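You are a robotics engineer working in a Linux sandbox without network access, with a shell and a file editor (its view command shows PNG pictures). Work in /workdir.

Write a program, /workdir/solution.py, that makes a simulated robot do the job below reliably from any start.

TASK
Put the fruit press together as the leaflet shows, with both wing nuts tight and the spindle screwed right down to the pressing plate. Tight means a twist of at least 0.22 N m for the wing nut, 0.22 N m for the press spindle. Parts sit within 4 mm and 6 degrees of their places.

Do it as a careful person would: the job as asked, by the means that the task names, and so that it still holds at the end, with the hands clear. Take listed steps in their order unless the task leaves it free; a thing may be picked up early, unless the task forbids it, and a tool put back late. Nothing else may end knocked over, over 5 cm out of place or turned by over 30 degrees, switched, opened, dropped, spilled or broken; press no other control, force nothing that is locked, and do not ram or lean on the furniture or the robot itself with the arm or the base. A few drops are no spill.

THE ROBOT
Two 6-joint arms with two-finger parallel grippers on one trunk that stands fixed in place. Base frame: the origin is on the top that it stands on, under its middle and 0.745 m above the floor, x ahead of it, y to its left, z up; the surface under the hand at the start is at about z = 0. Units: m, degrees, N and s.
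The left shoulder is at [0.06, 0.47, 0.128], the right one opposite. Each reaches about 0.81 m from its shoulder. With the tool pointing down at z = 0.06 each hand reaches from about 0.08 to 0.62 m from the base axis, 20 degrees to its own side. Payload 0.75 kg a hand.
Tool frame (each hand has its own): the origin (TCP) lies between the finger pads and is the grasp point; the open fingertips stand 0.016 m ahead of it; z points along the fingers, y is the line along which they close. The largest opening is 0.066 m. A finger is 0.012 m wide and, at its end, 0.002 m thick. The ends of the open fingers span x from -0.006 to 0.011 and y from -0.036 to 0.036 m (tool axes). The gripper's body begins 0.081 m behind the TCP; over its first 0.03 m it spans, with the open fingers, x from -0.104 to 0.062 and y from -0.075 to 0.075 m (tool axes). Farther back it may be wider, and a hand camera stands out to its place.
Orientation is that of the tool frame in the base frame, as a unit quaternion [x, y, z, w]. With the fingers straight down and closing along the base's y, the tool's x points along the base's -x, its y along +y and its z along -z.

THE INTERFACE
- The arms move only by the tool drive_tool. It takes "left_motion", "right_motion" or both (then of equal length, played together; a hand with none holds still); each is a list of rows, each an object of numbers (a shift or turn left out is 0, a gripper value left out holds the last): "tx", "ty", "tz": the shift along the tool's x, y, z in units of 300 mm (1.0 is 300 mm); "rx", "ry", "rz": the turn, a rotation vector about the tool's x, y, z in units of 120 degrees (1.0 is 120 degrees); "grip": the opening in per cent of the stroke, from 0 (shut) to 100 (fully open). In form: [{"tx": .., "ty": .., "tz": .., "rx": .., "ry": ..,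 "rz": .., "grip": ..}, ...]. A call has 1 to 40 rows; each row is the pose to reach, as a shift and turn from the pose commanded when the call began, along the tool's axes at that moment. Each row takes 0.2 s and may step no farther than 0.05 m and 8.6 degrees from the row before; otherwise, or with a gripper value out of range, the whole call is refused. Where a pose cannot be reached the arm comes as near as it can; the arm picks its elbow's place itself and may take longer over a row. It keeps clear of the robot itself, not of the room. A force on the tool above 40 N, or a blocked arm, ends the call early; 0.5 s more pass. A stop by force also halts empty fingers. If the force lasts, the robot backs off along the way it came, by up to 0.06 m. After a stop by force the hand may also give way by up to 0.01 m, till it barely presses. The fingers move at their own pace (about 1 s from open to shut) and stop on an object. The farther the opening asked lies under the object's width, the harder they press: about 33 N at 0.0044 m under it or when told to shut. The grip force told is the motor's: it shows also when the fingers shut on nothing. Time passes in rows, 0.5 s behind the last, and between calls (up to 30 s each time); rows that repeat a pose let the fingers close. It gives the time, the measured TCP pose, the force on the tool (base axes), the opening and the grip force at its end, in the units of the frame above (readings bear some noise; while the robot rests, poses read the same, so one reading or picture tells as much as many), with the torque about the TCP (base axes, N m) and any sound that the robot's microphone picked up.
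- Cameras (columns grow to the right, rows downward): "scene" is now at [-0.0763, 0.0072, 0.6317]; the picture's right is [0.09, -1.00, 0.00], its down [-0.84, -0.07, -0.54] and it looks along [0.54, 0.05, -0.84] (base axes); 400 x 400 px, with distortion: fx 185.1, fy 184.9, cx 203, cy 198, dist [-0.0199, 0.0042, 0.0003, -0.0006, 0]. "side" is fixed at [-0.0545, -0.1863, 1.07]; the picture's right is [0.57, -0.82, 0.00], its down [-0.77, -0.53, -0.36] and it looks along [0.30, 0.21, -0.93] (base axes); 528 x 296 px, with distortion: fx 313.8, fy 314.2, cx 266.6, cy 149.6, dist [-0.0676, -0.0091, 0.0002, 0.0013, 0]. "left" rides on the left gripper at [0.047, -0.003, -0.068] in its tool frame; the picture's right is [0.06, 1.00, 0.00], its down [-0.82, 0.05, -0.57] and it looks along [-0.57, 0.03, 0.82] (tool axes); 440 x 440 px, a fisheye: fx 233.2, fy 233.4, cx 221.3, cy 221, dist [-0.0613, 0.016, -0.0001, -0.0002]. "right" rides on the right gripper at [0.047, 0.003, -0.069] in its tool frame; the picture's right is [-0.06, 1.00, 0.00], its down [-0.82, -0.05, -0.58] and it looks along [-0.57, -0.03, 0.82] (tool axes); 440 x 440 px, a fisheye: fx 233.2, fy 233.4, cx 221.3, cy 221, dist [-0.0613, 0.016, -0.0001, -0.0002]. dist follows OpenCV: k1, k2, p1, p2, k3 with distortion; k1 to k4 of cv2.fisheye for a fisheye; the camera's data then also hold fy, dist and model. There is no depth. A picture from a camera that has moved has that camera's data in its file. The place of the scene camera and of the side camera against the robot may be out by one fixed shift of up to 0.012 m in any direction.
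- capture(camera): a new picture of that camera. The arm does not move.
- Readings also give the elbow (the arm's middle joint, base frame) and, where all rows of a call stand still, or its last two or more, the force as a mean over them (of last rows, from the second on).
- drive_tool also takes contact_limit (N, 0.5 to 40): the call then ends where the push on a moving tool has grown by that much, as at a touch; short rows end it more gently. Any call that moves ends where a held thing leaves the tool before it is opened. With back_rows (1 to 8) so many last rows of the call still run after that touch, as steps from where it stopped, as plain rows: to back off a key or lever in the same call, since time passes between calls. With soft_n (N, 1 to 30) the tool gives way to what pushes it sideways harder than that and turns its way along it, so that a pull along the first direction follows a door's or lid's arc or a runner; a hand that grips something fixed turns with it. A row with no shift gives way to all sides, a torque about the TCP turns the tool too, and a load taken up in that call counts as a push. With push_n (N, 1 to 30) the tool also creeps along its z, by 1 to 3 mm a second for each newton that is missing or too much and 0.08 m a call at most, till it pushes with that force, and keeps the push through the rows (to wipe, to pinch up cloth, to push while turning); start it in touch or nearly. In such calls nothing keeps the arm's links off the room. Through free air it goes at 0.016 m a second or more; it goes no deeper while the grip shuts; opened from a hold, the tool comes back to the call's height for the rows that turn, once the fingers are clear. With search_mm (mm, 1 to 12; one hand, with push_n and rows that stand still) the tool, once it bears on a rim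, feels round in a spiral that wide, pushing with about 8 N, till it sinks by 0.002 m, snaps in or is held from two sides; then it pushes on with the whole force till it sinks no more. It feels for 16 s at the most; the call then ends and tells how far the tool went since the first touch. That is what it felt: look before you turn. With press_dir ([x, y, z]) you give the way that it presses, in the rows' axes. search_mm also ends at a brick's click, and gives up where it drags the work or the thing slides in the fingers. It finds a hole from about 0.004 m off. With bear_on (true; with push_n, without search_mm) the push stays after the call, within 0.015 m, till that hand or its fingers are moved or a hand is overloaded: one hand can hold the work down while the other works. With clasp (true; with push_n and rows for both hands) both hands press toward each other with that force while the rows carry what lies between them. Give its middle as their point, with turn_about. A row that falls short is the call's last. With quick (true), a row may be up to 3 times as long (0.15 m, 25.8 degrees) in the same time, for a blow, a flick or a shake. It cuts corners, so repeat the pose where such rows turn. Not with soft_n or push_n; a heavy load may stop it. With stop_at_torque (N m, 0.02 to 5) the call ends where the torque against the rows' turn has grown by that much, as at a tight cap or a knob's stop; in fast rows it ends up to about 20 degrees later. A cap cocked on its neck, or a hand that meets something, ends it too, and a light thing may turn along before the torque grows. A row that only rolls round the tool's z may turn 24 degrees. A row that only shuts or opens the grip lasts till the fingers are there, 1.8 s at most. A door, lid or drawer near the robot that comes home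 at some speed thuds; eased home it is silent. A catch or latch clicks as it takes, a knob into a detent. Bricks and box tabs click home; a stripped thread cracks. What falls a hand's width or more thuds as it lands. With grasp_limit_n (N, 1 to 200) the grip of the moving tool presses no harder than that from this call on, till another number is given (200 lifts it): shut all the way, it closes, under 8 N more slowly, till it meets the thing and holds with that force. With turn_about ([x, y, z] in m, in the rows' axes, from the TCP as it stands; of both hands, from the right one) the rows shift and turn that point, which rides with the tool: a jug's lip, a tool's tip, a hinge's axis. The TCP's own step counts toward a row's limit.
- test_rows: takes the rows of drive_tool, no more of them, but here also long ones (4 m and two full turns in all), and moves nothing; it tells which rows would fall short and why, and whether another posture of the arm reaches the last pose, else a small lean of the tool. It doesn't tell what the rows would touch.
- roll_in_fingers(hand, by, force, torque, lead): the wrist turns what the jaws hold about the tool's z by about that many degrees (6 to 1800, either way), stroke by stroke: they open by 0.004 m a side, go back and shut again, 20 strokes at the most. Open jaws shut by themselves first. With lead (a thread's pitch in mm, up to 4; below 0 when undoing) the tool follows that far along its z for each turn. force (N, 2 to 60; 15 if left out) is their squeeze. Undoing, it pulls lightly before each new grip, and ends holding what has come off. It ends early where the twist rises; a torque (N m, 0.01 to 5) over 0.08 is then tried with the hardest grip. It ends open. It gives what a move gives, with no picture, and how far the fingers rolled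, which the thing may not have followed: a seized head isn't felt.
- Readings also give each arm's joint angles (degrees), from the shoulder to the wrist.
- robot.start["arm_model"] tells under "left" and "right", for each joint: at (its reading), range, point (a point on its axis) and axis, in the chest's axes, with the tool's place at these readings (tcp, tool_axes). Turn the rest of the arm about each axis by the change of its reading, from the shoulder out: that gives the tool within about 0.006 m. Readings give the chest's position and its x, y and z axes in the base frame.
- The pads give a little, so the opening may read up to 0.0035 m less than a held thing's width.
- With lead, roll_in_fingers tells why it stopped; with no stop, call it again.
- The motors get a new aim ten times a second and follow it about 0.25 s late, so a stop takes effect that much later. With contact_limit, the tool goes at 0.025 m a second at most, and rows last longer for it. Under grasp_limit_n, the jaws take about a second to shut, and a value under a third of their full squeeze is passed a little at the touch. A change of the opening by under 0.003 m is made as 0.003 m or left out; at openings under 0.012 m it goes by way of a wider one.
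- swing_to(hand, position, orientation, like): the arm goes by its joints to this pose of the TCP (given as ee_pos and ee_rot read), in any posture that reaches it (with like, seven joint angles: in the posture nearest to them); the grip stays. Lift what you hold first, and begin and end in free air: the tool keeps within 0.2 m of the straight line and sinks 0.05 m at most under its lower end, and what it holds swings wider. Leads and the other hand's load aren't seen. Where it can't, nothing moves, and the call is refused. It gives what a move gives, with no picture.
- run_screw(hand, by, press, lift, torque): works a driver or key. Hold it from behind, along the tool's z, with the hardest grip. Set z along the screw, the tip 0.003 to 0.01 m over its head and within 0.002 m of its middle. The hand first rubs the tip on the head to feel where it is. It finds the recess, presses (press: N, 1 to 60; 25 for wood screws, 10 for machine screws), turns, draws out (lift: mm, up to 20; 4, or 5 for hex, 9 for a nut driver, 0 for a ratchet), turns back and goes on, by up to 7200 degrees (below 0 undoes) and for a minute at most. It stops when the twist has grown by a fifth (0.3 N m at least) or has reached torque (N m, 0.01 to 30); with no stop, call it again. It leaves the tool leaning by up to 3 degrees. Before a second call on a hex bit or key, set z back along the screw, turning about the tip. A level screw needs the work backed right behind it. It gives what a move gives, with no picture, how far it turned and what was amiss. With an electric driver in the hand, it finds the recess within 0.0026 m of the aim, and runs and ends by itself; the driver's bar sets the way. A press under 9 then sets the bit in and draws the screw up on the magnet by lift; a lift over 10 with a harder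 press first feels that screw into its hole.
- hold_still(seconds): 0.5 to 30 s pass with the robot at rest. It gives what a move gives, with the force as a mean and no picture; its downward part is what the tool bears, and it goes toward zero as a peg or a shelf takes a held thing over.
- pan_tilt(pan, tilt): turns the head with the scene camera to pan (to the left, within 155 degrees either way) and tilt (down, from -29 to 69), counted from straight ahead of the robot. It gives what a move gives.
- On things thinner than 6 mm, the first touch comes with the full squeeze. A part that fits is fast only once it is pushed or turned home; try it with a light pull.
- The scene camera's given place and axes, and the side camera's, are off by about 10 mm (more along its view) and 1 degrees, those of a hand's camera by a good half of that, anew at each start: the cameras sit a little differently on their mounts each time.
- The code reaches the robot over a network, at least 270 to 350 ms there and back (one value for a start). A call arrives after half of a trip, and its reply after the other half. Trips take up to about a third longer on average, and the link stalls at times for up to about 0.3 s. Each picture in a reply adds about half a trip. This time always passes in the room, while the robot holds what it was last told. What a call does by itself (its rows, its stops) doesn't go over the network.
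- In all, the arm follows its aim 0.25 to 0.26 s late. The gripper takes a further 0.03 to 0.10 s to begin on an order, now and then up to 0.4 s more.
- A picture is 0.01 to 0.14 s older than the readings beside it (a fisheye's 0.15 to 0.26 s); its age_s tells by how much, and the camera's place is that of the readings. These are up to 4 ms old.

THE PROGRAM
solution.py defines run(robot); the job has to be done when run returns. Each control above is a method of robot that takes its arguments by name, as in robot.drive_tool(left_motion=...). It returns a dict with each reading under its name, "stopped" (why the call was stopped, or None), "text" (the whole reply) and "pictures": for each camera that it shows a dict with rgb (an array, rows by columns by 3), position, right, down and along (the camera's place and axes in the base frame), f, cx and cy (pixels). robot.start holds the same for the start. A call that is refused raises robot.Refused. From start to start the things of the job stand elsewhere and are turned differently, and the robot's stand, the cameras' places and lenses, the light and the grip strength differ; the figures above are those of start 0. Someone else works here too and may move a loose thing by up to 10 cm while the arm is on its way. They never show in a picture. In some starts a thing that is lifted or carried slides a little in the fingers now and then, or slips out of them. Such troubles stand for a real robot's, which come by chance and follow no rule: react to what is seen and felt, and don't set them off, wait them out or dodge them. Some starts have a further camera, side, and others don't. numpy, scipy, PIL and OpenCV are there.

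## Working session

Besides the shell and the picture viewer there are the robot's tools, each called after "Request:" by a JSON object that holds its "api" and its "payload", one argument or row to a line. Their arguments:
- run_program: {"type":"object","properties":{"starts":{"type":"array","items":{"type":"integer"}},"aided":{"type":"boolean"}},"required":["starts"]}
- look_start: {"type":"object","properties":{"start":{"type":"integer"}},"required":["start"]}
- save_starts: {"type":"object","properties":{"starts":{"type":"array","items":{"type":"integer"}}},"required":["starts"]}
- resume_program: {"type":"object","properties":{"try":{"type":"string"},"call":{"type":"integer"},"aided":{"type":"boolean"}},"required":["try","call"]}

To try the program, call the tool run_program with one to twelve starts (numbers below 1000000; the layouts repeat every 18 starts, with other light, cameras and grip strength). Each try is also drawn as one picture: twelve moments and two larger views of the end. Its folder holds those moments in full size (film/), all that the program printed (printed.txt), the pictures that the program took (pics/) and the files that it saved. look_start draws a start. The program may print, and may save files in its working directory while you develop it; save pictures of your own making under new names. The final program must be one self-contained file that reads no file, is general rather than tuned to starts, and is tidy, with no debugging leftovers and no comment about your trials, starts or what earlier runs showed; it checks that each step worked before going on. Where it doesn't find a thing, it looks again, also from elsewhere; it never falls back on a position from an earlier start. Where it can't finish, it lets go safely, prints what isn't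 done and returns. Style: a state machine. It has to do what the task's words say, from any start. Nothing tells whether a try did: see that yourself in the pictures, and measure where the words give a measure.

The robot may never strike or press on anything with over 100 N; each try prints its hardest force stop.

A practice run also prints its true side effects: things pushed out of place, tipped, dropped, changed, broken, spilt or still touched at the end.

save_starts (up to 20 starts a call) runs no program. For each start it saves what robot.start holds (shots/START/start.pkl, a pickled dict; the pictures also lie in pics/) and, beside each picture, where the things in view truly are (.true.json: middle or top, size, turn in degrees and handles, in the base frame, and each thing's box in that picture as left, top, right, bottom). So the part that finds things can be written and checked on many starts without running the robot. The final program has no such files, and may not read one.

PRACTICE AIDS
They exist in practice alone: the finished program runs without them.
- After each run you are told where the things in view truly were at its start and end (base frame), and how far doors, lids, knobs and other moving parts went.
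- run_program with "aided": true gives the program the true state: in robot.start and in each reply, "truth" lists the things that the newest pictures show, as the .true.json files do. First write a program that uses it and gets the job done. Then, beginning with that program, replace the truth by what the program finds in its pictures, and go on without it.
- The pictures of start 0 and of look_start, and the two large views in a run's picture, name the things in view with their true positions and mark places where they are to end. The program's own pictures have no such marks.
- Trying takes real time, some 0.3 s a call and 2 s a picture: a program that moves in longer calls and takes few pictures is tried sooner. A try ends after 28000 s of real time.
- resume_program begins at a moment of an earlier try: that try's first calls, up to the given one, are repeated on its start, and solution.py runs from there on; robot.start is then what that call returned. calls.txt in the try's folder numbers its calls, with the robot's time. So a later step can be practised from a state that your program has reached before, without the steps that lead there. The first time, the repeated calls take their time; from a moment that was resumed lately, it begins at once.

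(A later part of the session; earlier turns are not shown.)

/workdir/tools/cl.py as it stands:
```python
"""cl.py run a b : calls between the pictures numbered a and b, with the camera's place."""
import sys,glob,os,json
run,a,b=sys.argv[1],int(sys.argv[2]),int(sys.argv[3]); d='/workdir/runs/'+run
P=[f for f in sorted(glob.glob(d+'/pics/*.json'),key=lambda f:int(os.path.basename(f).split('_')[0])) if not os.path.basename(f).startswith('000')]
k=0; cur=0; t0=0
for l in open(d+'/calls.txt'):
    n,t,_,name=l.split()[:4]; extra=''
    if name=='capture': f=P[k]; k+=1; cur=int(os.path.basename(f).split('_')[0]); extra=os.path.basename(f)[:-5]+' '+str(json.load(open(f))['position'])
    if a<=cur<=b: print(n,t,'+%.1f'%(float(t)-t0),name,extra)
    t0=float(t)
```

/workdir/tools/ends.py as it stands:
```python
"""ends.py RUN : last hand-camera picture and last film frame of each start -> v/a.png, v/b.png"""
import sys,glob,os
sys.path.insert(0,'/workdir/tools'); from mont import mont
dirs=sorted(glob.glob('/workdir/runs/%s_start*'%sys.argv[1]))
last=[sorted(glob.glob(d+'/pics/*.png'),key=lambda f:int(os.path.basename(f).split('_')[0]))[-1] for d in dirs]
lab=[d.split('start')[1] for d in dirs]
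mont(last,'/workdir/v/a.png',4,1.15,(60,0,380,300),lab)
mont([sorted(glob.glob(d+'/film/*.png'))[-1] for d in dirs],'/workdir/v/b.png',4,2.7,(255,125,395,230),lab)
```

Request:
{"api": "run_program", "payload": {
  "starts": [148,149,150,151,152,153,154,155,156,157,158,159],
  "aided": false
}}

```text
start 148: the program ran to its end; ended at 1659 s after 798 calls; force stops 0; side effects: none; picture: runs/025_start148/film.png
truly, at the start (base frame, m): press stave middle [0.233, 0.352, 0.06], turned -88.0 degrees; press stave middle [0.235, 0.312, 0.06], turned -88.0 degrees; press stave middle [0.236, 0.272, 0.06], turned -88.0 degrees; press stave middle [0.238, 0.232, 0.06], turned -88.0 degrees; press stave middle [0.239, 0.192, 0.06], turned -88.0 degrees; press stave middle [0.241, 0.152, 0.06], turned -88.0 degrees; press stave middle [0.204, -0.267, 0.06], turned -66.0 degrees; press stave middle [0.221, -0.303, 0.06], turned -66.0 degrees; press stave middle [0.237, -0.34, 0.06], turned -66.0 degrees; press stave middle [0.254, -0.376, 0.06], turned -66.0 degrees; press stave middle [0.27, -0.412, 0.06], turned -66.0 degrees; press stave middle [0.287, -0.449, 0.06], turned -66.0 degrees; press hoop middle [0.462, 0.18, 0.007], turned 99.0 degrees; pressing plate middle [0.506, 0.358, 0.056], turned -14.0 degrees; press beam middle [0.367, -0.43, 0.006], turned -86.0 degrees; wing nut middle [0.466, -0.161, 0.009], turned 107.0 degrees
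truly, at the end (base frame, m): press stave middle [0.38, -0.05, 0.074], turned 90.0 degrees; press stave middle [0.372, -0.02, 0.074], turned 120.0 degrees; press stave middle [0.35, 0.002, 0.074], turned 150.0 degrees; press stave middle [0.32, 0.01, 0.074], turned 0.0 degrees; press stave middle [0.29, 0.002, 0.074], turned -150.0 degrees; press stave middle [0.268, -0.02, 0.074], turned -120.0 degrees; press stave middle [0.372, -0.081, 0.074], turned -120.0 degrees; press stave middle [0.35, -0.102, 0.074], turned -150.0 degrees; press stave middle [0.32, -0.111, 0.074], turned 0.0 degrees; press stave middle [0.29, -0.102, 0.074], turned -30.0 degrees; press stave middle [0.267, -0.08, 0.074], turned -60.0 degrees; press stave middle [0.26, -0.05, 0.074], turned -90.0 degrees; press hoop middle [0.321, -0.051, 0.117], turned -5.0 degrees; pressing plate middle [0.32, -0.051, 0.082], turned 17.0 degrees; press beam middle [0.32, -0.05, 0.156], turned 90.0 degrees; wing nut middle [0.32, 0.055, 0.174], turned -148.0 degrees
left wing nut: tight at 0.42 N m
right wing nut: tight at 0.37 N m
spindle: tight at 0.36 N m
The press is together.

start 149: the program ran to its end; ended at 1599 s after 787 calls; force stops 0; side effects: none; picture: runs/025_start149/film.png
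truly, at the start (base frame, m): press stave middle [0.152, 0.296, 0.06], turned -59.0 degrees; press stave middle [0.173, 0.261, 0.06], turned -59.0 degrees; press stave middle [0.193, 0.227, 0.06], turned -59.0 degrees; press stave middle [0.214, 0.192, 0.06], turned -59.0 degrees; press stave middle [0.234, 0.158, 0.06], turned -59.0 degrees; press stave middle [0.255, 0.124, 0.06], turned -59.0 degrees; press stave middle [0.189, -0.282, 0.06], turned -59.0 degrees; press stave middle [0.209, -0.316, 0.06], turned -59.0 degrees; press stave middle [0.23, -0.35, 0.06], turned -59.0 degrees; press stave middle [0.25, -0.385, 0.06], turned -59.0 degrees; press stave middle [0.271, -0.419, 0.06], turned -59.0 degrees; press stave middle [0.291, -0.453, 0.06], turned -59.0 degrees; press hoop middle [0.467, 0.178, 0.007], turned -96.0 degrees; pressing plate middle [0.44, 0.345, 0.056], turned -72.0 degrees; press beam middle [0.374, -0.333, 0.006], turned -93.0 degrees; wing nut middle [0.441, -0.228, 0.009], turned 47.0 degrees
truly, at the end (base frame, m): press stave middle [0.268, -0.02, 0.074], turned -120.0 degrees; press stave middle [0.372, -0.02, 0.074], turned -60.0 degrees; press stave middle [0.38, -0.05, 0.074], turned -90.0 degrees; press stave middle [0.35, 0.002, 0.074], turned -30.0 degrees; press stave middle [0.32, 0.01, 0.074], turned 0.0 degrees; press stave middle [0.29, 0.002, 0.074], turned 30.0 degrees; press stave middle [0.372, -0.08, 0.074], turned -120.0 degrees; press stave middle [0.35, -0.102, 0.074], turned 30.0 degrees; press stave middle [0.32, -0.11, 0.074], turned 0.0 degrees; press stave middle [0.29, -0.102, 0.074], turned -30.0 degrees; press stave middle [0.268, -0.08, 0.074], turned -60.0 degrees; press stave middle [0.259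, -0.05, 0.074], turned -90.0 degrees; press hoop middle [0.321, -0.052, 0.117], turned 7.0 degrees; pressing plate middle [0.32, -0.051, 0.082], turned -42.0 degrees; press beam middle [0.319, -0.05, 0.156], turned -90.0 degrees; wing nut middle [0.32, 0.055, 0.174], turned -147.0 degrees
left wing nut: tight at 0.38 N m
right wing nut: tight at 0.38 N m
spindle: the right arm was stopped
spindle: the spindle has left the fingers
spindle: tight at 0.39 N m
The press is together.

start 150: the program ran to its end; ended at 1576 s after 760 calls; force stops 0; side effects: none; picture: runs/025_start150/film.png
truly, at the start (base frame, m): press stave middle [0.175, 0.335, 0.06], turned -63.0 degrees; press stave middle [0.194, 0.299, 0.06], turned -63.0 degrees; press stave middle [0.212, 0.263, 0.06], turned -63.0 degrees; press stave middle [0.23, 0.228, 0.06], turned -63.0 degrees; press stave middle [0.248, 0.192, 0.06], turned -63.0 degrees; press stave middle [0.266, 0.156, 0.06], turned -63.0 degrees; press stave middle [0.253, -0.231, 0.06], turned -80.0 degrees; press stave middle [0.26, -0.27, 0.06], turned -80.0 degrees; press stave middle [0.267, -0.31, 0.06], turned -80.0 degrees; press stave middle [0.274, -0.349, 0.06], turned -80.0 degrees; press stave middle [0.281, -0.389, 0.06], turned -80.0 degrees; press stave middle [0.288, -0.428, 0.06], turned -80.0 degrees; press hoop middle [0.474, 0.175, 0.007], turned -93.0 degrees; pressing plate middle [0.398, 0.353, 0.056], turned -119.0 degrees; press beam middle [0.368, -0.32, 0.006], turned -93.0 degrees; wing nut middle [0.487, -0.096, 0.009], turned 6.0 degrees
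truly, at the end (base frame, m): press stave middle [0.268, -0.02, 0.074], turned -120.0 degrees; press stave middle [0.372, -0.02, 0.074], turned -60.0 degrees; press stave middle [0.35, 0.002, 0.074], turned -30.0 degrees; press stave middle [0.38, -0.05, 0.074], turned -90.0 degrees; press stave middle [0.32, 0.011, 0.074], turned 0.0 degrees; press stave middle [0.29, 0.002, 0.074], turned 30.0 degrees; press stave middle [0.372, -0.081, 0.074], turned 60.0 degrees; press stave middle [0.35, -0.102, 0.074], turned 30.0 degrees; press stave middle [0.32, -0.111, 0.074], turned 0.0 degrees; press stave middle [0.29, -0.103, 0.074], turned -30.0 degrees; press stave middle [0.268, -0.08, 0.074], turned -60.0 degrees; press stave middle [0.259, -0.05, 0.074], turned -90.0 degrees; press hoop middle [0.321, -0.051, 0.117], turned -109.0 degrees; pressing plate middle [0.319, -0.05, 0.082], turned -91.0 degrees; press beam middle [0.32, -0.049, 0.156], turned -90.0 degrees; wing nut middle [0.32, -0.155, 0.174], turned -147.0 degrees
left wing nut: tight at 0.39 N m
right wing nut: tight at 0.37 N m
spindle: tight at 0.36 N m
The press is together.

start 151: the program ran to its end; ended at 1658 s after 776 calls; force stops 0; side effects: none; picture: runs/025_start151/film.png
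truly, at the start (base frame, m): press stave middle [0.316, 0.421, 0.06], turned -89.0 degrees; press stave middle [0.317, 0.381, 0.06], turned -89.0 degrees; press stave middle [0.318, 0.341, 0.06], turned -89.0 degrees; press stave middle [0.318, 0.301, 0.06], turned -89.0 degrees; press stave middle [0.319, 0.261, 0.06], turned -89.0 degrees; press stave middle [0.319, 0.221, 0.06], turned -89.0 degrees; press stave middle [0.195, -0.135, 0.06], turned -85.0 degrees; press stave middle [0.199, -0.174, 0.06], turned -85.0 degrees; press stave middle [0.202, -0.214, 0.06], turned -85.0 degrees; press stave middle [0.205, -0.254, 0.06], turned -85.0 degrees; press stave middle [0.209, -0.294, 0.06], turned -85.0 degrees; press stave middle [0.212, -0.334, 0.06], turned -85.0 degrees; press hoop middle [0.469, 0.265, 0.007], turned 93.0 degrees; pressing plate middle [0.5, 0.442, 0.056], turned -139.0 degrees; press beam middle [0.334, -0.212, 0.006], turned -90.0 degrees; wing nut middle [0.427, -0.107, 0.009], turned 32.0 degrees
truly, at the end (base frame, m): press stave middle [0.381, 0.048, 0.074], turned 89.0 degrees; press stave middle [0.373, 0.078, 0.074], turned 119.0 degrees; press stave middle [0.351, 0.101, 0.074], turned 149.0 degrees; press stave middle [0.321, 0.109, 0.074], turned 179.0 degrees; press stave middle [0.29, 0.102, 0.074], turned -151.0 degrees; press stave middle [0.268, 0.08, 0.074], turned 59.0 degrees; press stave middle [0.372, 0.018, 0.074], turned -121.0 degrees; press stave middle [0.35, -0.004, 0.074], turned -151.0 degrees; press stave middle [0.319, -0.012, 0.074], turned 179.0 degrees; press stave middle [0.289, -0.003, 0.074], turned -31.0 degrees; press stave middle [0.267, 0.02, 0.074], turned -61.0 degrees; press stave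 middle [0.259, 0.05, 0.074], turned -91.0 degrees; press hoop middle [0.32, 0.049, 0.117], turned 21.0 degrees; pressing plate middle [0.32, 0.05, 0.082], turned -140.0 degrees; press beam middle [0.319, 0.049, 0.156], turned -91.0 degrees; wing nut middle [0.322, 0.154, 0.174], turned -177.0 degrees
left wing nut: tight at 0.40 N m
right wing nut: tight at 0.49 N m
spindle: tight at 0.36 N m
The press is together.

start 152: the program ran to its end; ended at 1721 s after 829 calls; force stops 0; side effects: none; picture: runs/025_start152/film.png
truly, at the start (base frame, m): press stave middle [0.265, 0.337, 0.06], turned -99.0 degrees; press stave middle [0.258, 0.298, 0.06], turned -99.0 degrees; press stave middle [0.252, 0.258, 0.06], turned -99.0 degrees; press stave middle [0.246, 0.219, 0.06], turned -99.0 degrees; press stave middle [0.239, 0.179, 0.06], turned -99.0 degrees; press stave middle [0.233, 0.14, 0.06], turned -99.0 degrees; press stave middle [0.245, -0.209, 0.06], turned -89.0 degrees; press stave middle [0.246, -0.249, 0.06], turned -89.0 degrees; press stave middle [0.247, -0.289, 0.06], turned -89.0 degrees; press stave middle [0.248, -0.329, 0.06], turned -89.0 degrees; press stave middle [0.248, -0.369, 0.06], turned -89.0 degrees; press stave middle [0.249, -0.409, 0.06], turned -89.0 degrees; press hoop middle [0.402, 0.195, 0.007], turned -93.0 degrees; pressing plate middle [0.577, 0.247, 0.056], turned 162.0 degrees; press beam middle [0.256, -0.544, 0.006], turned -159.0 degrees; wing nut middle [0.428, -0.215, 0.009], turned -56.0 degrees
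truly, at the end (base frame, m): press stave middle [0.381, -0.053, 0.074], turned 89.0 degrees; press stave middle [0.373, -0.022, 0.074], turned 118.0 degrees; press stave middle [0.351, 0.001, 0.074], turned 149.0 degrees; press stave middle [0.291, 0.001, 0.074], turned -151.0 degrees; press stave middle [0.268, -0.02, 0.074], turned -121.0 degrees; press stave middle [0.321, 0.009, 0.074], turned 179.0 degrees; press stave middle [0.372, -0.082, 0.074], turned -121.0 degrees; press stave middle [0.35, -0.104, 0.074], turned 29.0 degrees; press stave middle [0.319, -0.112, 0.074], turned -1.0 degrees; press stave middle [0.289, -0.103, 0.074], turned -31.0 degrees; press stave middle [0.267, -0.08, 0.074], turned -61.0 degrees; press stave middle [0.26, -0.05, 0.074], turned -91.0 degrees; press hoop middle [0.319, -0.052, 0.117], turned -52.0 degrees; pressing plate middle [0.321, -0.051, 0.082], turned -170.0 degrees; press beam middle [0.321, -0.052, 0.156], turned 89.0 degrees; wing nut middle [0.318, -0.156, 0.174], turned 139.0 degrees
beam: the beam has not stayed
left wing nut: tight at 0.39 N m
right wing nut: tight at 0.38 N m
spindle: tight at 0.36 N m
The press is together.

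start 153: the program ran to its end; ended at 1660 s after 789 calls; force stops 0; side effects: none; picture: runs/025_start153/film.png
truly, at the start (base frame, m): press stave middle [0.135, 0.328, 0.06], turned -88.0 degrees; press stave middle [0.136, 0.288, 0.06], turned -88.0 degrees; press stave middle [0.138, 0.248, 0.06], turned -88.0 degrees; press stave middle [0.139, 0.209, 0.06], turned -88.0 degrees; press stave middle [0.14, 0.169, 0.06], turned -88.0 degrees; press stave middle [0.141, 0.129, 0.06], turned -88.0 degrees; press stave middle [0.253, -0.269, 0.06], turned -86.0 degrees; press stave middle [0.256, -0.309, 0.06], turned -86.0 degrees; press stave middle [0.259, -0.349, 0.06], turned -86.0 degrees; press stave middle [0.262, -0.388, 0.06], turned -86.0 degrees; press stave middle [0.265, -0.428, 0.06], turned -86.0 degrees; press stave middle [0.268, -0.468, 0.06], turned -86.0 degrees; press hoop middle [0.395, 0.182, 0.007], turned -73.0 degrees; pressing plate middle [0.311, 0.357, 0.056], turned -28.0 degrees; press beam middle [0.346, -0.441, 0.006], turned -86.0 degrees; wing nut middle [0.507, -0.041, 0.009], turned 82.0 degrees
truly, at the end (base frame, m): press stave middle [0.29, 0.003, 0.074], turned -150.0 degrees; press stave middle [0.267, -0.02, 0.074], turned 60.0 degrees; press stave middle [0.372, -0.019, 0.074], turned -60.0 degrees; press stave middle [0.35, 0.003, 0.074], turned -30.0 degrees; press stave middle [0.32, 0.011, 0.074], turned -179.0 degrees; press stave middle [0.38, -0.05, 0.074], turned -90.0 degrees; press stave middle [0.373, -0.08, 0.074], turned -120.0 degrees; press stave middle [0.35, -0.102, 0.074], turned 31.0 degrees; press stave middle [0.32, -0.11, 0.074], turned 0.0 degrees;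 press stave middle [0.29, -0.103, 0.074], turned -30.0 degrees; press stave middle [0.268, -0.081, 0.074], turned -60.0 degrees; press stave middle [0.259, -0.05, 0.074], turned -90.0 degrees; press hoop middle [0.32, -0.051, 0.117], turned 62.0 degrees; pressing plate middle [0.319, -0.051, 0.082], turned 1.0 degrees; press beam middle [0.32, -0.05, 0.156], turned -90.0 degrees; wing nut middle [0.32, -0.155, 0.173], turned -165.0 degrees
left wing nut: tight at 0.41 N m
right wing nut: tight at 0.40 N m
spindle: tight at 0.43 N m
The press is together.

start 154: the program ran to its end; ended at 1634 s after 805 calls; force stops 0; side effects: none; picture: runs/025_start154/film.png
truly, at the start (base frame, m): press stave middle [0.205, 0.334, 0.06], turned -73.0 degrees; press stave middle [0.216, 0.296, 0.06], turned -73.0 degrees; press stave middle [0.228, 0.257, 0.06], turned -73.0 degrees; press stave middle [0.239, 0.219, 0.06], turned -73.0 degrees; press stave middle [0.251, 0.181, 0.06], turned -73.0 degrees; press stave middle [0.262, 0.142, 0.06], turned -73.0 degrees; press stave middle [0.29, -0.234, 0.06], turned -109.0 degrees; press stave middle [0.277, -0.272, 0.06], turned -109.0 degrees; press stave middle [0.264, -0.31, 0.06], turned -109.0 degrees; press stave middle [0.252, -0.348, 0.06], turned -109.0 degrees; press stave middle [0.239, -0.386, 0.06], turned -109.0 degrees; press stave middle [0.226, -0.424, 0.06], turned -109.0 degrees; press hoop middle [0.414, 0.195, 0.007], turned -88.0 degrees; pressing plate middle [0.491, -0.09, 0.056], turned -77.0 degrees; press beam middle [0.373, -0.311, 0.006], turned -86.0 degrees; wing nut middle [0.52, -0.208, 0.009], turned 3.0 degrees
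truly, at the end (base frame, m): press stave middle [0.38, -0.051, 0.074], turned 90.0 degrees; press stave middle [0.372, -0.02, 0.074], turned -60.0 degrees; press stave middle [0.35, 0.002, 0.074], turned -30.0 degrees; press stave middle [0.32, 0.01, 0.074], turned 0.0 degrees; press stave middle [0.29, 0.002, 0.074], turned 30.0 degrees; press stave middle [0.268, -0.019, 0.074], turned -120.0 degrees; press stave middle [0.373, -0.081, 0.074], turned -120.0 degrees; press stave middle [0.32, -0.111, 0.074], turned 0.0 degrees; press stave middle [0.35, -0.103, 0.074], turned 30.0 degrees; press stave middle [0.289, -0.103, 0.074], turned -30.0 degrees; press stave middle [0.267, -0.08, 0.074], turned 120.0 degrees; press stave middle [0.259, -0.05, 0.074], turned 90.0 degrees; press hoop middle [0.321, -0.05, 0.117], turned -72.0 degrees; pressing plate middle [0.32, -0.049, 0.082], turned -77.0 degrees; press beam middle [0.321, -0.05, 0.156], turned -90.0 degrees; wing nut middle [0.32, -0.155, 0.174], turned -146.0 degrees
left wing nut: tight at 0.38 N m
right wing nut: tight at 0.40 N m
spindle: tight at 0.38 N m
The press is together.

start 155: the program ran to its end; ended at 1654 s after 797 calls; force stops 0; side effects: none; picture: runs/025_start155/film.png
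truly, at the start (base frame, m): press stave middle [0.198, 0.32, 0.06], turned -100.0 degrees; press stave middle [0.191, 0.28, 0.06], turned -100.0 degrees; press stave middle [0.184, 0.241, 0.06], turned -100.0 degrees; press stave middle [0.176, 0.202, 0.06], turned -100.0 degrees; press stave middle [0.169, 0.162, 0.06], turned -100.0 degrees; press stave middle [0.162, 0.123, 0.06], turned -100.0 degrees; press stave middle [0.191, -0.22, 0.06], turned -63.0 degrees; press stave middle [0.209, -0.256, 0.06], turned -63.0 degrees; press stave middle [0.227, -0.292, 0.06], turned -63.0 degrees; press stave middle [0.245, -0.327, 0.06], turned -63.0 degrees; press stave middle [0.264, -0.363, 0.06], turned -63.0 degrees; press stave middle [0.282, -0.399, 0.06], turned -63.0 degrees; press hoop middle [0.437, 0.202, 0.007], turned 146.0 degrees; pressing plate middle [0.486, 0.371, 0.056], turned 177.0 degrees; press beam middle [0.36, -0.325, 0.006], turned -90.0 degrees; wing nut middle [0.458, -0.225, 0.009], turned -105.0 degrees
truly, at the end (base frame, m): press stave middle [0.373, -0.02, 0.074], turned 120.0 degrees; press stave middle [0.35, 0.002, 0.074], turned 150.0 degrees; press stave middle [0.32, 0.01, 0.074], turned 180.0 degrees; press stave middle [0.29, 0.002, 0.074], turned -150.0 degrees; press stave middle [0.268, -0.02, 0.074], turned 60.0 degrees; press stave middle [0.381, -0.05, 0.074], turned -90.0 degrees; press stave middle [0.373, -0.08, 0.074], turned -120.0 degrees; press stave middle [0.35, -0.103, 0.074], turned 30.0 degrees; press stave middle [0.32, -0.111, 0.074], turned 0.0 degrees; press stave middle [0.29, -0.103, 0.074], turned -30.0 degrees; press stave middle [0.268, -0.081, 0.074], turned -60.0 degrees; press stave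 middle [0.26, -0.051, 0.074], turned -90.0 degrees; press hoop middle [0.32, -0.05, 0.117], turned -141.0 degrees; pressing plate middle [0.319, -0.05, 0.082], turned -153.0 degrees; press beam middle [0.321, -0.051, 0.156], turned -90.0 degrees; wing nut middle [0.32, -0.155, 0.173], turned -147.0 degrees
hoop: the left arm was stopped
hoop: the hoop has left the fingers
left wing nut: tight at 0.38 N m
right wing nut: tight at 0.41 N m
spindle: tight at 0.57 N m
The press is together.

start 156: the program ran to its end; ended at 1589 s after 758 calls; force stops 0; side effects: none; picture: runs/025_start156/film.png
truly, at the start (base frame, m): press stave middle [0.215, 0.354, 0.06], turned -76.0 degrees; press stave middle [0.225, 0.315, 0.06], turned -76.0 degrees; press stave middle [0.235, 0.277, 0.06], turned -76.0 degrees; press stave middle [0.245, 0.238, 0.06], turned -76.0 degrees; press stave middle [0.255, 0.199, 0.06], turned -76.0 degrees; press stave middle [0.265, 0.16, 0.06], turned -76.0 degrees; press stave middle [0.224, -0.254, 0.06], turned -94.0 degrees; press stave middle [0.222, -0.294, 0.06], turned -94.0 degrees; press stave middle [0.219, -0.334, 0.06], turned -94.0 degrees; press stave middle [0.216, -0.374, 0.06], turned -94.0 degrees; press stave middle [0.214, -0.413, 0.06], turned -94.0 degrees; press stave middle [0.211, -0.453, 0.06], turned -94.0 degrees; press hoop middle [0.425, 0.168, 0.007], turned -100.0 degrees; pressing plate middle [0.536, 0.336, 0.056], turned -111.0 degrees; press beam middle [0.308, -0.356, 0.006], turned -98.0 degrees; wing nut middle [0.49, -0.21, 0.009], turned 15.0 degrees
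truly, at the end (base frame, m): press stave middle [0.381, -0.051, 0.074], turned 90.0 degrees; press stave middle [0.372, -0.021, 0.074], turned 121.0 degrees; press stave middle [0.35, 0.002, 0.074], turned 150.0 degrees; press stave middle [0.32, 0.01, 0.074], turned 0.0 degrees; press stave middle [0.29, 0.002, 0.074], turned 30.0 degrees; press stave middle [0.268, -0.02, 0.074], turned 60.0 degrees; press stave middle [0.372, -0.081, 0.074], turned -121.0 degrees; press stave middle [0.35, -0.103, 0.074], turned 30.0 degrees; press stave middle [0.29, -0.102, 0.074], turned -30.0 degrees; press stave middle [0.267, -0.08, 0.074], turned 119.0 degrees; press stave middle [0.259, -0.05, 0.074], turned 90.0 degrees; press stave middle [0.32, -0.111, 0.074], turned 180.0 degrees; press hoop middle [0.319, -0.051, 0.117], turned -58.0 degrees; pressing plate middle [0.32, -0.051, 0.082], turned -79.0 degrees; press beam middle [0.319, -0.05, 0.156], turned 90.0 degrees; wing nut middle [0.321, 0.055, 0.173], turned -165.0 degrees
left wing nut: tight at 0.45 N m
right wing nut: tight at 0.42 N m
spindle: tight at 0.41 N m
The press is together.

start 157: the program ran to its end; ended at 1540 s after 787 calls; force stops 0; side effects: none; picture: runs/025_start157/film.png
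truly, at the start (base frame, m): press stave middle [0.247, 0.436, 0.06], turned -98.0 degrees; press stave middle [0.242, 0.397, 0.06], turned -98.0 degrees; press stave middle [0.237, 0.357, 0.06], turned -98.0 degrees; press stave middle [0.232, 0.317, 0.06], turned -98.0 degrees; press stave middle [0.226, 0.278, 0.06], turned -98.0 degrees; press stave middle [0.221, 0.238, 0.06], turned -98.0 degrees; press stave middle [0.218, -0.153, 0.06], turned -109.0 degrees; press stave middle [0.205, -0.191, 0.06], turned -109.0 degrees; press stave middle [0.192, -0.229, 0.06], turned -109.0 degrees; press stave middle [0.179, -0.267, 0.06], turned -109.0 degrees; press stave middle [0.166, -0.304, 0.06], turned -109.0 degrees; press stave middle [0.153, -0.342, 0.06], turned -109.0 degrees; press hoop middle [0.4, 0.269, 0.007], turned 175.0 degrees; pressing plate middle [0.427, 0.448, 0.056], turned -95.0 degrees; press beam middle [0.514, 0.007, 0.006], turned 79.0 degrees; wing nut middle [0.375, -0.163, 0.009], turned -161.0 degrees
truly, at the end (base frame, m): press stave middle [0.381, 0.049, 0.074], turned 89.0 degrees; press stave middle [0.373, 0.079, 0.074], turned 119.0 degrees; press stave middle [0.351, 0.101, 0.074], turned 149.0 degrees; press stave middle [0.321, 0.11, 0.074], turned 179.0 degrees; press stave middle [0.291, 0.102, 0.074], turned -151.0 degrees; press stave middle [0.268, 0.08, 0.074], turned -121.0 degrees; press stave middle [0.319, -0.011, 0.074], turned 179.0 degrees; press stave middle [0.289, -0.002, 0.074], turned -31.0 degrees; press stave middle [0.268, 0.02, 0.074], turned -61.0 degrees; press stave middle [0.26, 0.051, 0.074], turned -91.0 degrees; press stave middle [0.35, -0.004, 0.074], turned -151.0 degrees; press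 stave middle [0.372, 0.018, 0.074], turned -121.0 degrees; press hoop middle [0.32, 0.049, 0.117], turned -144.0 degrees; pressing plate middle [0.319, 0.05, 0.082], turned -96.0 degrees; press beam middle [0.321, 0.05, 0.156], turned 89.0 degrees; wing nut middle [0.319, -0.056, 0.174], turned -146.0 degrees
left wing nut: tight at 0.43 N m
right wing nut: tight at 0.42 N m
spindle: tight at 0.35 N m
The press is together.

start 158: the program ran to its end; ended at 1613 s after 803 calls; force stops 0; side effects: none; picture: runs/025_start158/film.png
truly, at the start (base frame, m): press stave middle [0.268, 0.432, 0.06], turned -113.0 degrees; press stave middle [0.253, 0.395, 0.06], turned -113.0 degrees; press stave middle [0.237, 0.358, 0.06], turned -113.0 degrees; press stave middle [0.222, 0.322, 0.06], turned -113.0 degrees; press stave middle [0.207, 0.285, 0.06], turned -113.0 degrees; press stave middle [0.191, 0.248, 0.06], turned -113.0 degrees; press stave middle [0.233, -0.123, 0.06], turned -96.0 degrees; press stave middle [0.229, -0.163, 0.06], turned -96.0 degrees; press stave middle [0.224, -0.203, 0.06], turned -96.0 degrees; press stave middle [0.22, -0.243, 0.06], turned -96.0 degrees; press stave middle [0.216, -0.282, 0.06], turned -96.0 degrees; press stave middle [0.212, -0.322, 0.06], turned -96.0 degrees; press hoop middle [0.428, 0.279, 0.007], turned -92.0 degrees; pressing plate middle [0.515, 0.441, 0.056], turned 17.0 degrees; press beam middle [0.32, -0.241, 0.006], turned -95.0 degrees; wing nut middle [0.45, -0.05, 0.009], turned 138.0 degrees
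truly, at the end (base frame, m): press stave middle [0.381, 0.049, 0.074], turned 90.0 degrees; press stave middle [0.373, 0.079, 0.074], turned 120.0 degrees; press stave middle [0.351, 0.102, 0.074], turned 149.0 degrees; press stave middle [0.321, 0.11, 0.074], turned 179.0 degrees; press stave middle [0.29, 0.102, 0.074], turned -150.0 degrees; press stave middle [0.268, 0.08, 0.074], turned -120.0 degrees; press stave middle [0.32, -0.011, 0.074], turned 0.0 degrees; press stave middle [0.373, 0.019, 0.074], turned -120.0 degrees; press stave middle [0.35, -0.003, 0.074], turned -150.0 degrees; press stave middle [0.289, -0.003, 0.074], turned -31.0 degrees; press stave middle [0.268, 0.019, 0.074], turned -61.0 degrees; press stave middle [0.26, 0.05, 0.074], turned -90.0 degrees; press hoop middle [0.32, 0.048, 0.117], turned 102.0 degrees; pressing plate middle [0.321, 0.049, 0.082], turned 17.0 degrees; press beam middle [0.32, 0.05, 0.156], turned -90.0 degrees; wing nut middle [0.32, -0.056, 0.174], turned -144.0 degrees
left wing nut: tight at 0.38 N m
right wing nut: tight at 0.40 N m
spindle: tight at 0.37 N m
The press is together.

start 159: the program ran to its end; ended at 1668 s after 801 calls; force stops 0; side effects: none; picture: runs/025_start159/film.png
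truly, at the start (base frame, m): press stave middle [0.281, 0.401, 0.06], turned -86.0 degrees; press stave middle [0.284, 0.361, 0.06], turned -86.0 degrees; press stave middle [0.287, 0.321, 0.06], turned -86.0 degrees; press stave middle [0.29, 0.281, 0.06], turned -86.0 degrees; press stave middle [0.293, 0.241, 0.06], turned -86.0 degrees; press stave middle [0.296, 0.202, 0.06], turned -86.0 degrees; press stave middle [0.244, -0.169, 0.06], turned -86.0 degrees; press stave middle [0.246, -0.209, 0.06], turned -86.0 degrees; press stave middle [0.249, -0.249, 0.06], turned -86.0 degrees; press stave middle [0.252, -0.289, 0.06], turned -86.0 degrees; press stave middle [0.254, -0.328, 0.06], turned -86.0 degrees; press stave middle [0.257, -0.368, 0.06], turned -86.0 degrees; press hoop middle [0.422, 0.231, 0.007], turned -96.0 degrees; pressing plate middle [0.518, 0.399, 0.056], turned 89.0 degrees; press beam middle [0.333, -0.313, 0.006], turned 90.0 degrees; wing nut middle [0.506, -0.113, 0.012], turned -99.0 degrees
truly, at the end (base frame, m): press stave middle [0.381, 0.0, 0.074], turned 90.0 degrees; press stave middle [0.373, 0.031, 0.074], turned 120.0 degrees; press stave middle [0.35, 0.053, 0.074], turned 150.0 degrees; press stave middle [0.32, 0.061, 0.074], turned -180.0 degrees; press stave middle [0.29, 0.053, 0.074], turned -151.0 degrees; press stave middle [0.268, 0.031, 0.074], turned -120.0 degrees; press stave middle [0.372, -0.03, 0.074], turned -120.0 degrees; press stave middle [0.351, -0.052, 0.074], turned 30.0 degrees; press stave middle [0.321, -0.06, 0.074], turned 0.0 degrees; press stave middle [0.29, -0.052, 0.074], turned -30.0 degrees; press stave middle [0.268, -0.03, 0.074], turned -60.0 degrees; press stave middle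 [0.26, 0.001, 0.074], turned -90.0 degrees; press hoop middle [0.321, -0.001, 0.117], turned 8.0 degrees; pressing plate middle [0.32, 0.001, 0.082], turned 88.0 degrees; press beam middle [0.321, 0.002, 0.156], turned 90.0 degrees; wing nut middle [0.32, 0.106, 0.173], turned -62.0 degrees
left wing nut: tight at 0.45 N m
right wing nut: tight at 0.39 N m
spindle: tight at 0.38 N m
The press is together.
```

```bash
cd /workdir && cmp solution.py old/final_c.py && cmp solution.py runs/025_start148/solution.py && echo "solution = final_c = what run 025 ran"
python tools/ends.py 025
```

```text
solution = final_c = what run 025 ran
```

View /workdir/v/a.png

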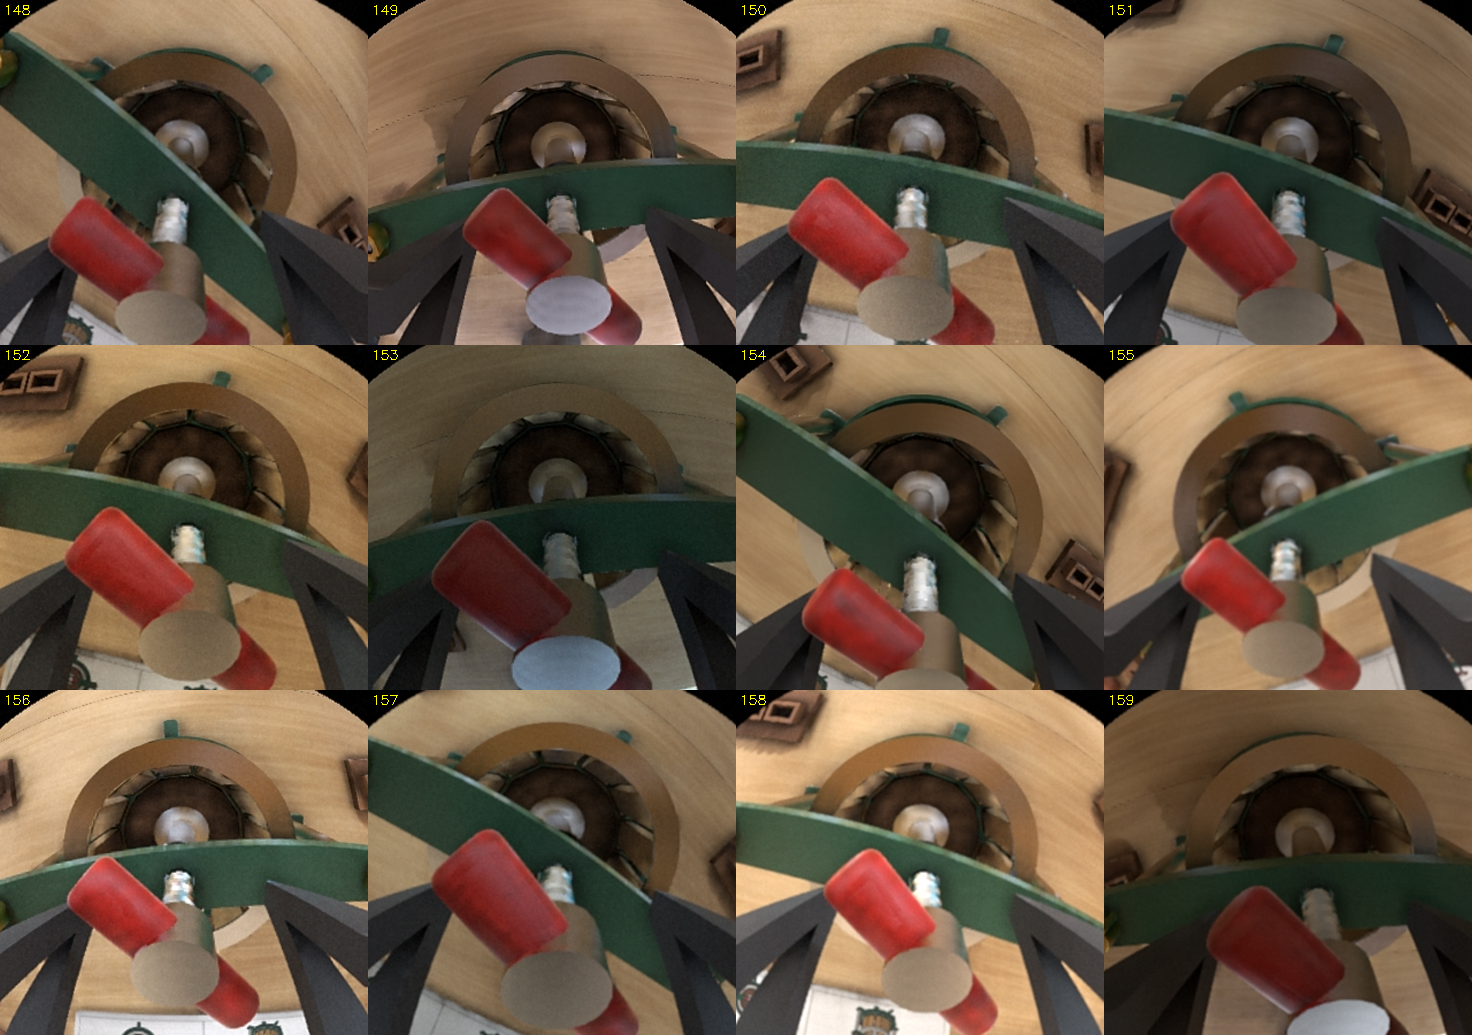

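View /workdir/v/b.png

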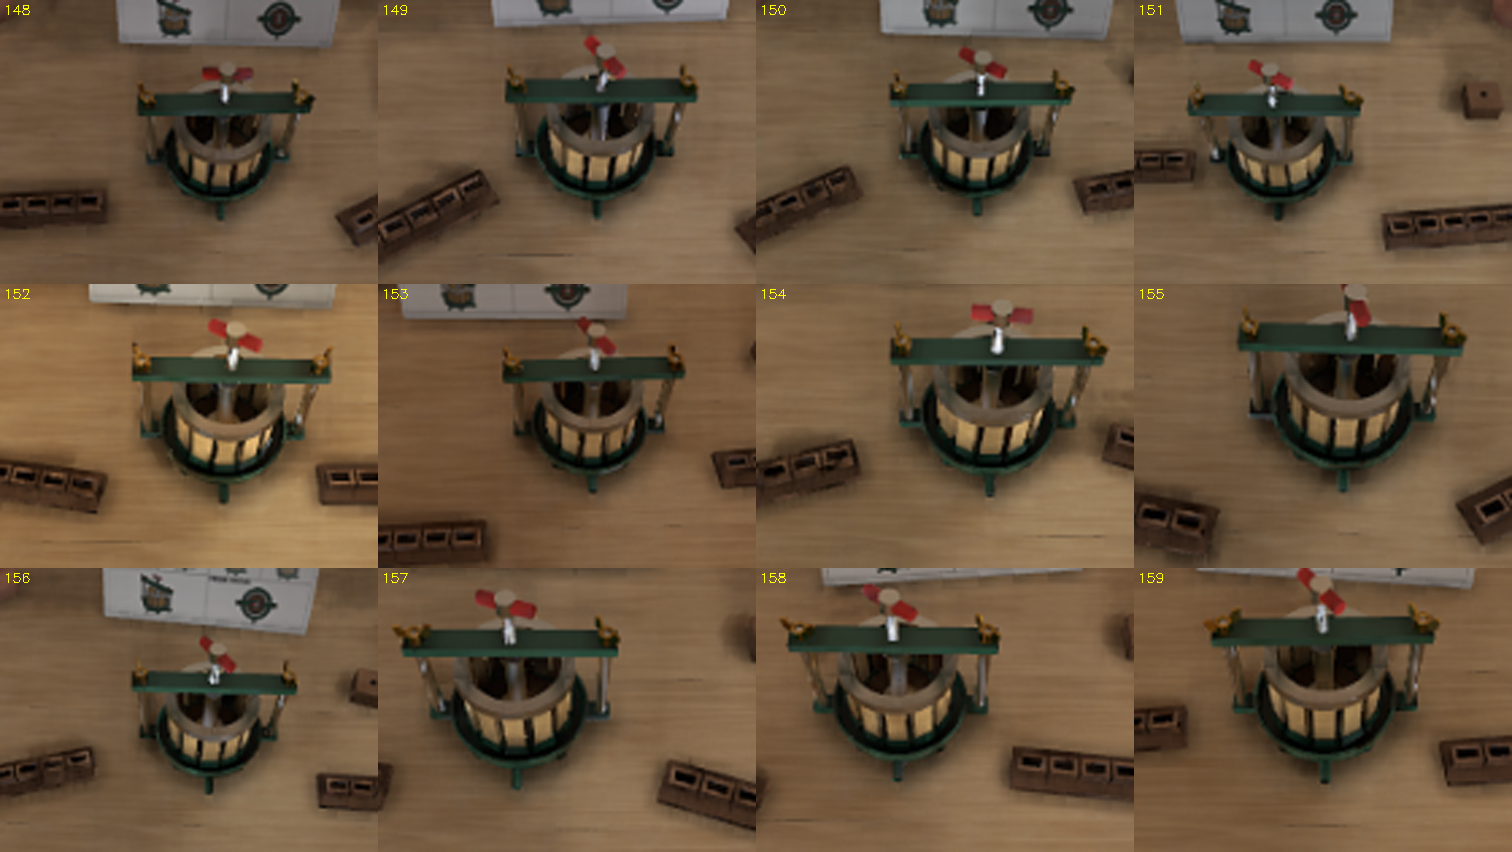

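```bash
cd /workdir && python tools/cl.py 025_start152 400 500 | grep "capture\|swing" | cut -d' ' -f2,4- | tr '\n' ';'
```

```text
635.8 capture 401_left [0.5718, 0.3408, 0.1984];643.9 capture 408_left [0.5747, 0.3208, 0.1825];649.3 capture 410_left [0.2818, 0.0147, 0.2971];664.9 capture 421_left [0.2843, 0.0144, 0.1821];671.3 capture 426_left [0.2735, 0.0326, 0.2275];682.9 capture 430_right [0.3477, -0.5101, 0.0977];693.0 capture 438_right [0.3267, -0.5192, 0.0836];702.4 capture 440_right [0.3136, -0.1235, 0.2407];718.1 capture 449_right [0.3137, -0.1238, 0.241];731.7 capture 457_right [0.3135, -0.1222, 0.2421];740.7 capture 464_right [0.3141, -0.1233, 0.2091];747.5 capture 469_right [0.3124, -0.1437, 0.25];752.9 capture 472_right [0.2635, -0.0438, 0.3558];755.9 capture 474_right [0.3686, -0.1092, 0.3438];759.1 capture 476_right [0.2735, -0.01, 0.3534];762.4 capture 478_right [0.4223, -0.1027, 0.3195];765.4 capture 480_right [0.2426, 0.0002, 0.3305];769.0 capture 482_right [0.2714, -0.1519, 0.3203];784.2 capture 485_left [0.447, 0.0792, 0.2377];788.0 capture 487_left [0.5838, 0.1496, 0.1977];792.8 capture 490_left [0.3997, 0.0141, 0.227];803.6 capture 492_left [0.4754, 0.1224, 0.0972];813.8 capture 500_left [0.4801, 0.0986, 0.0785];
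```

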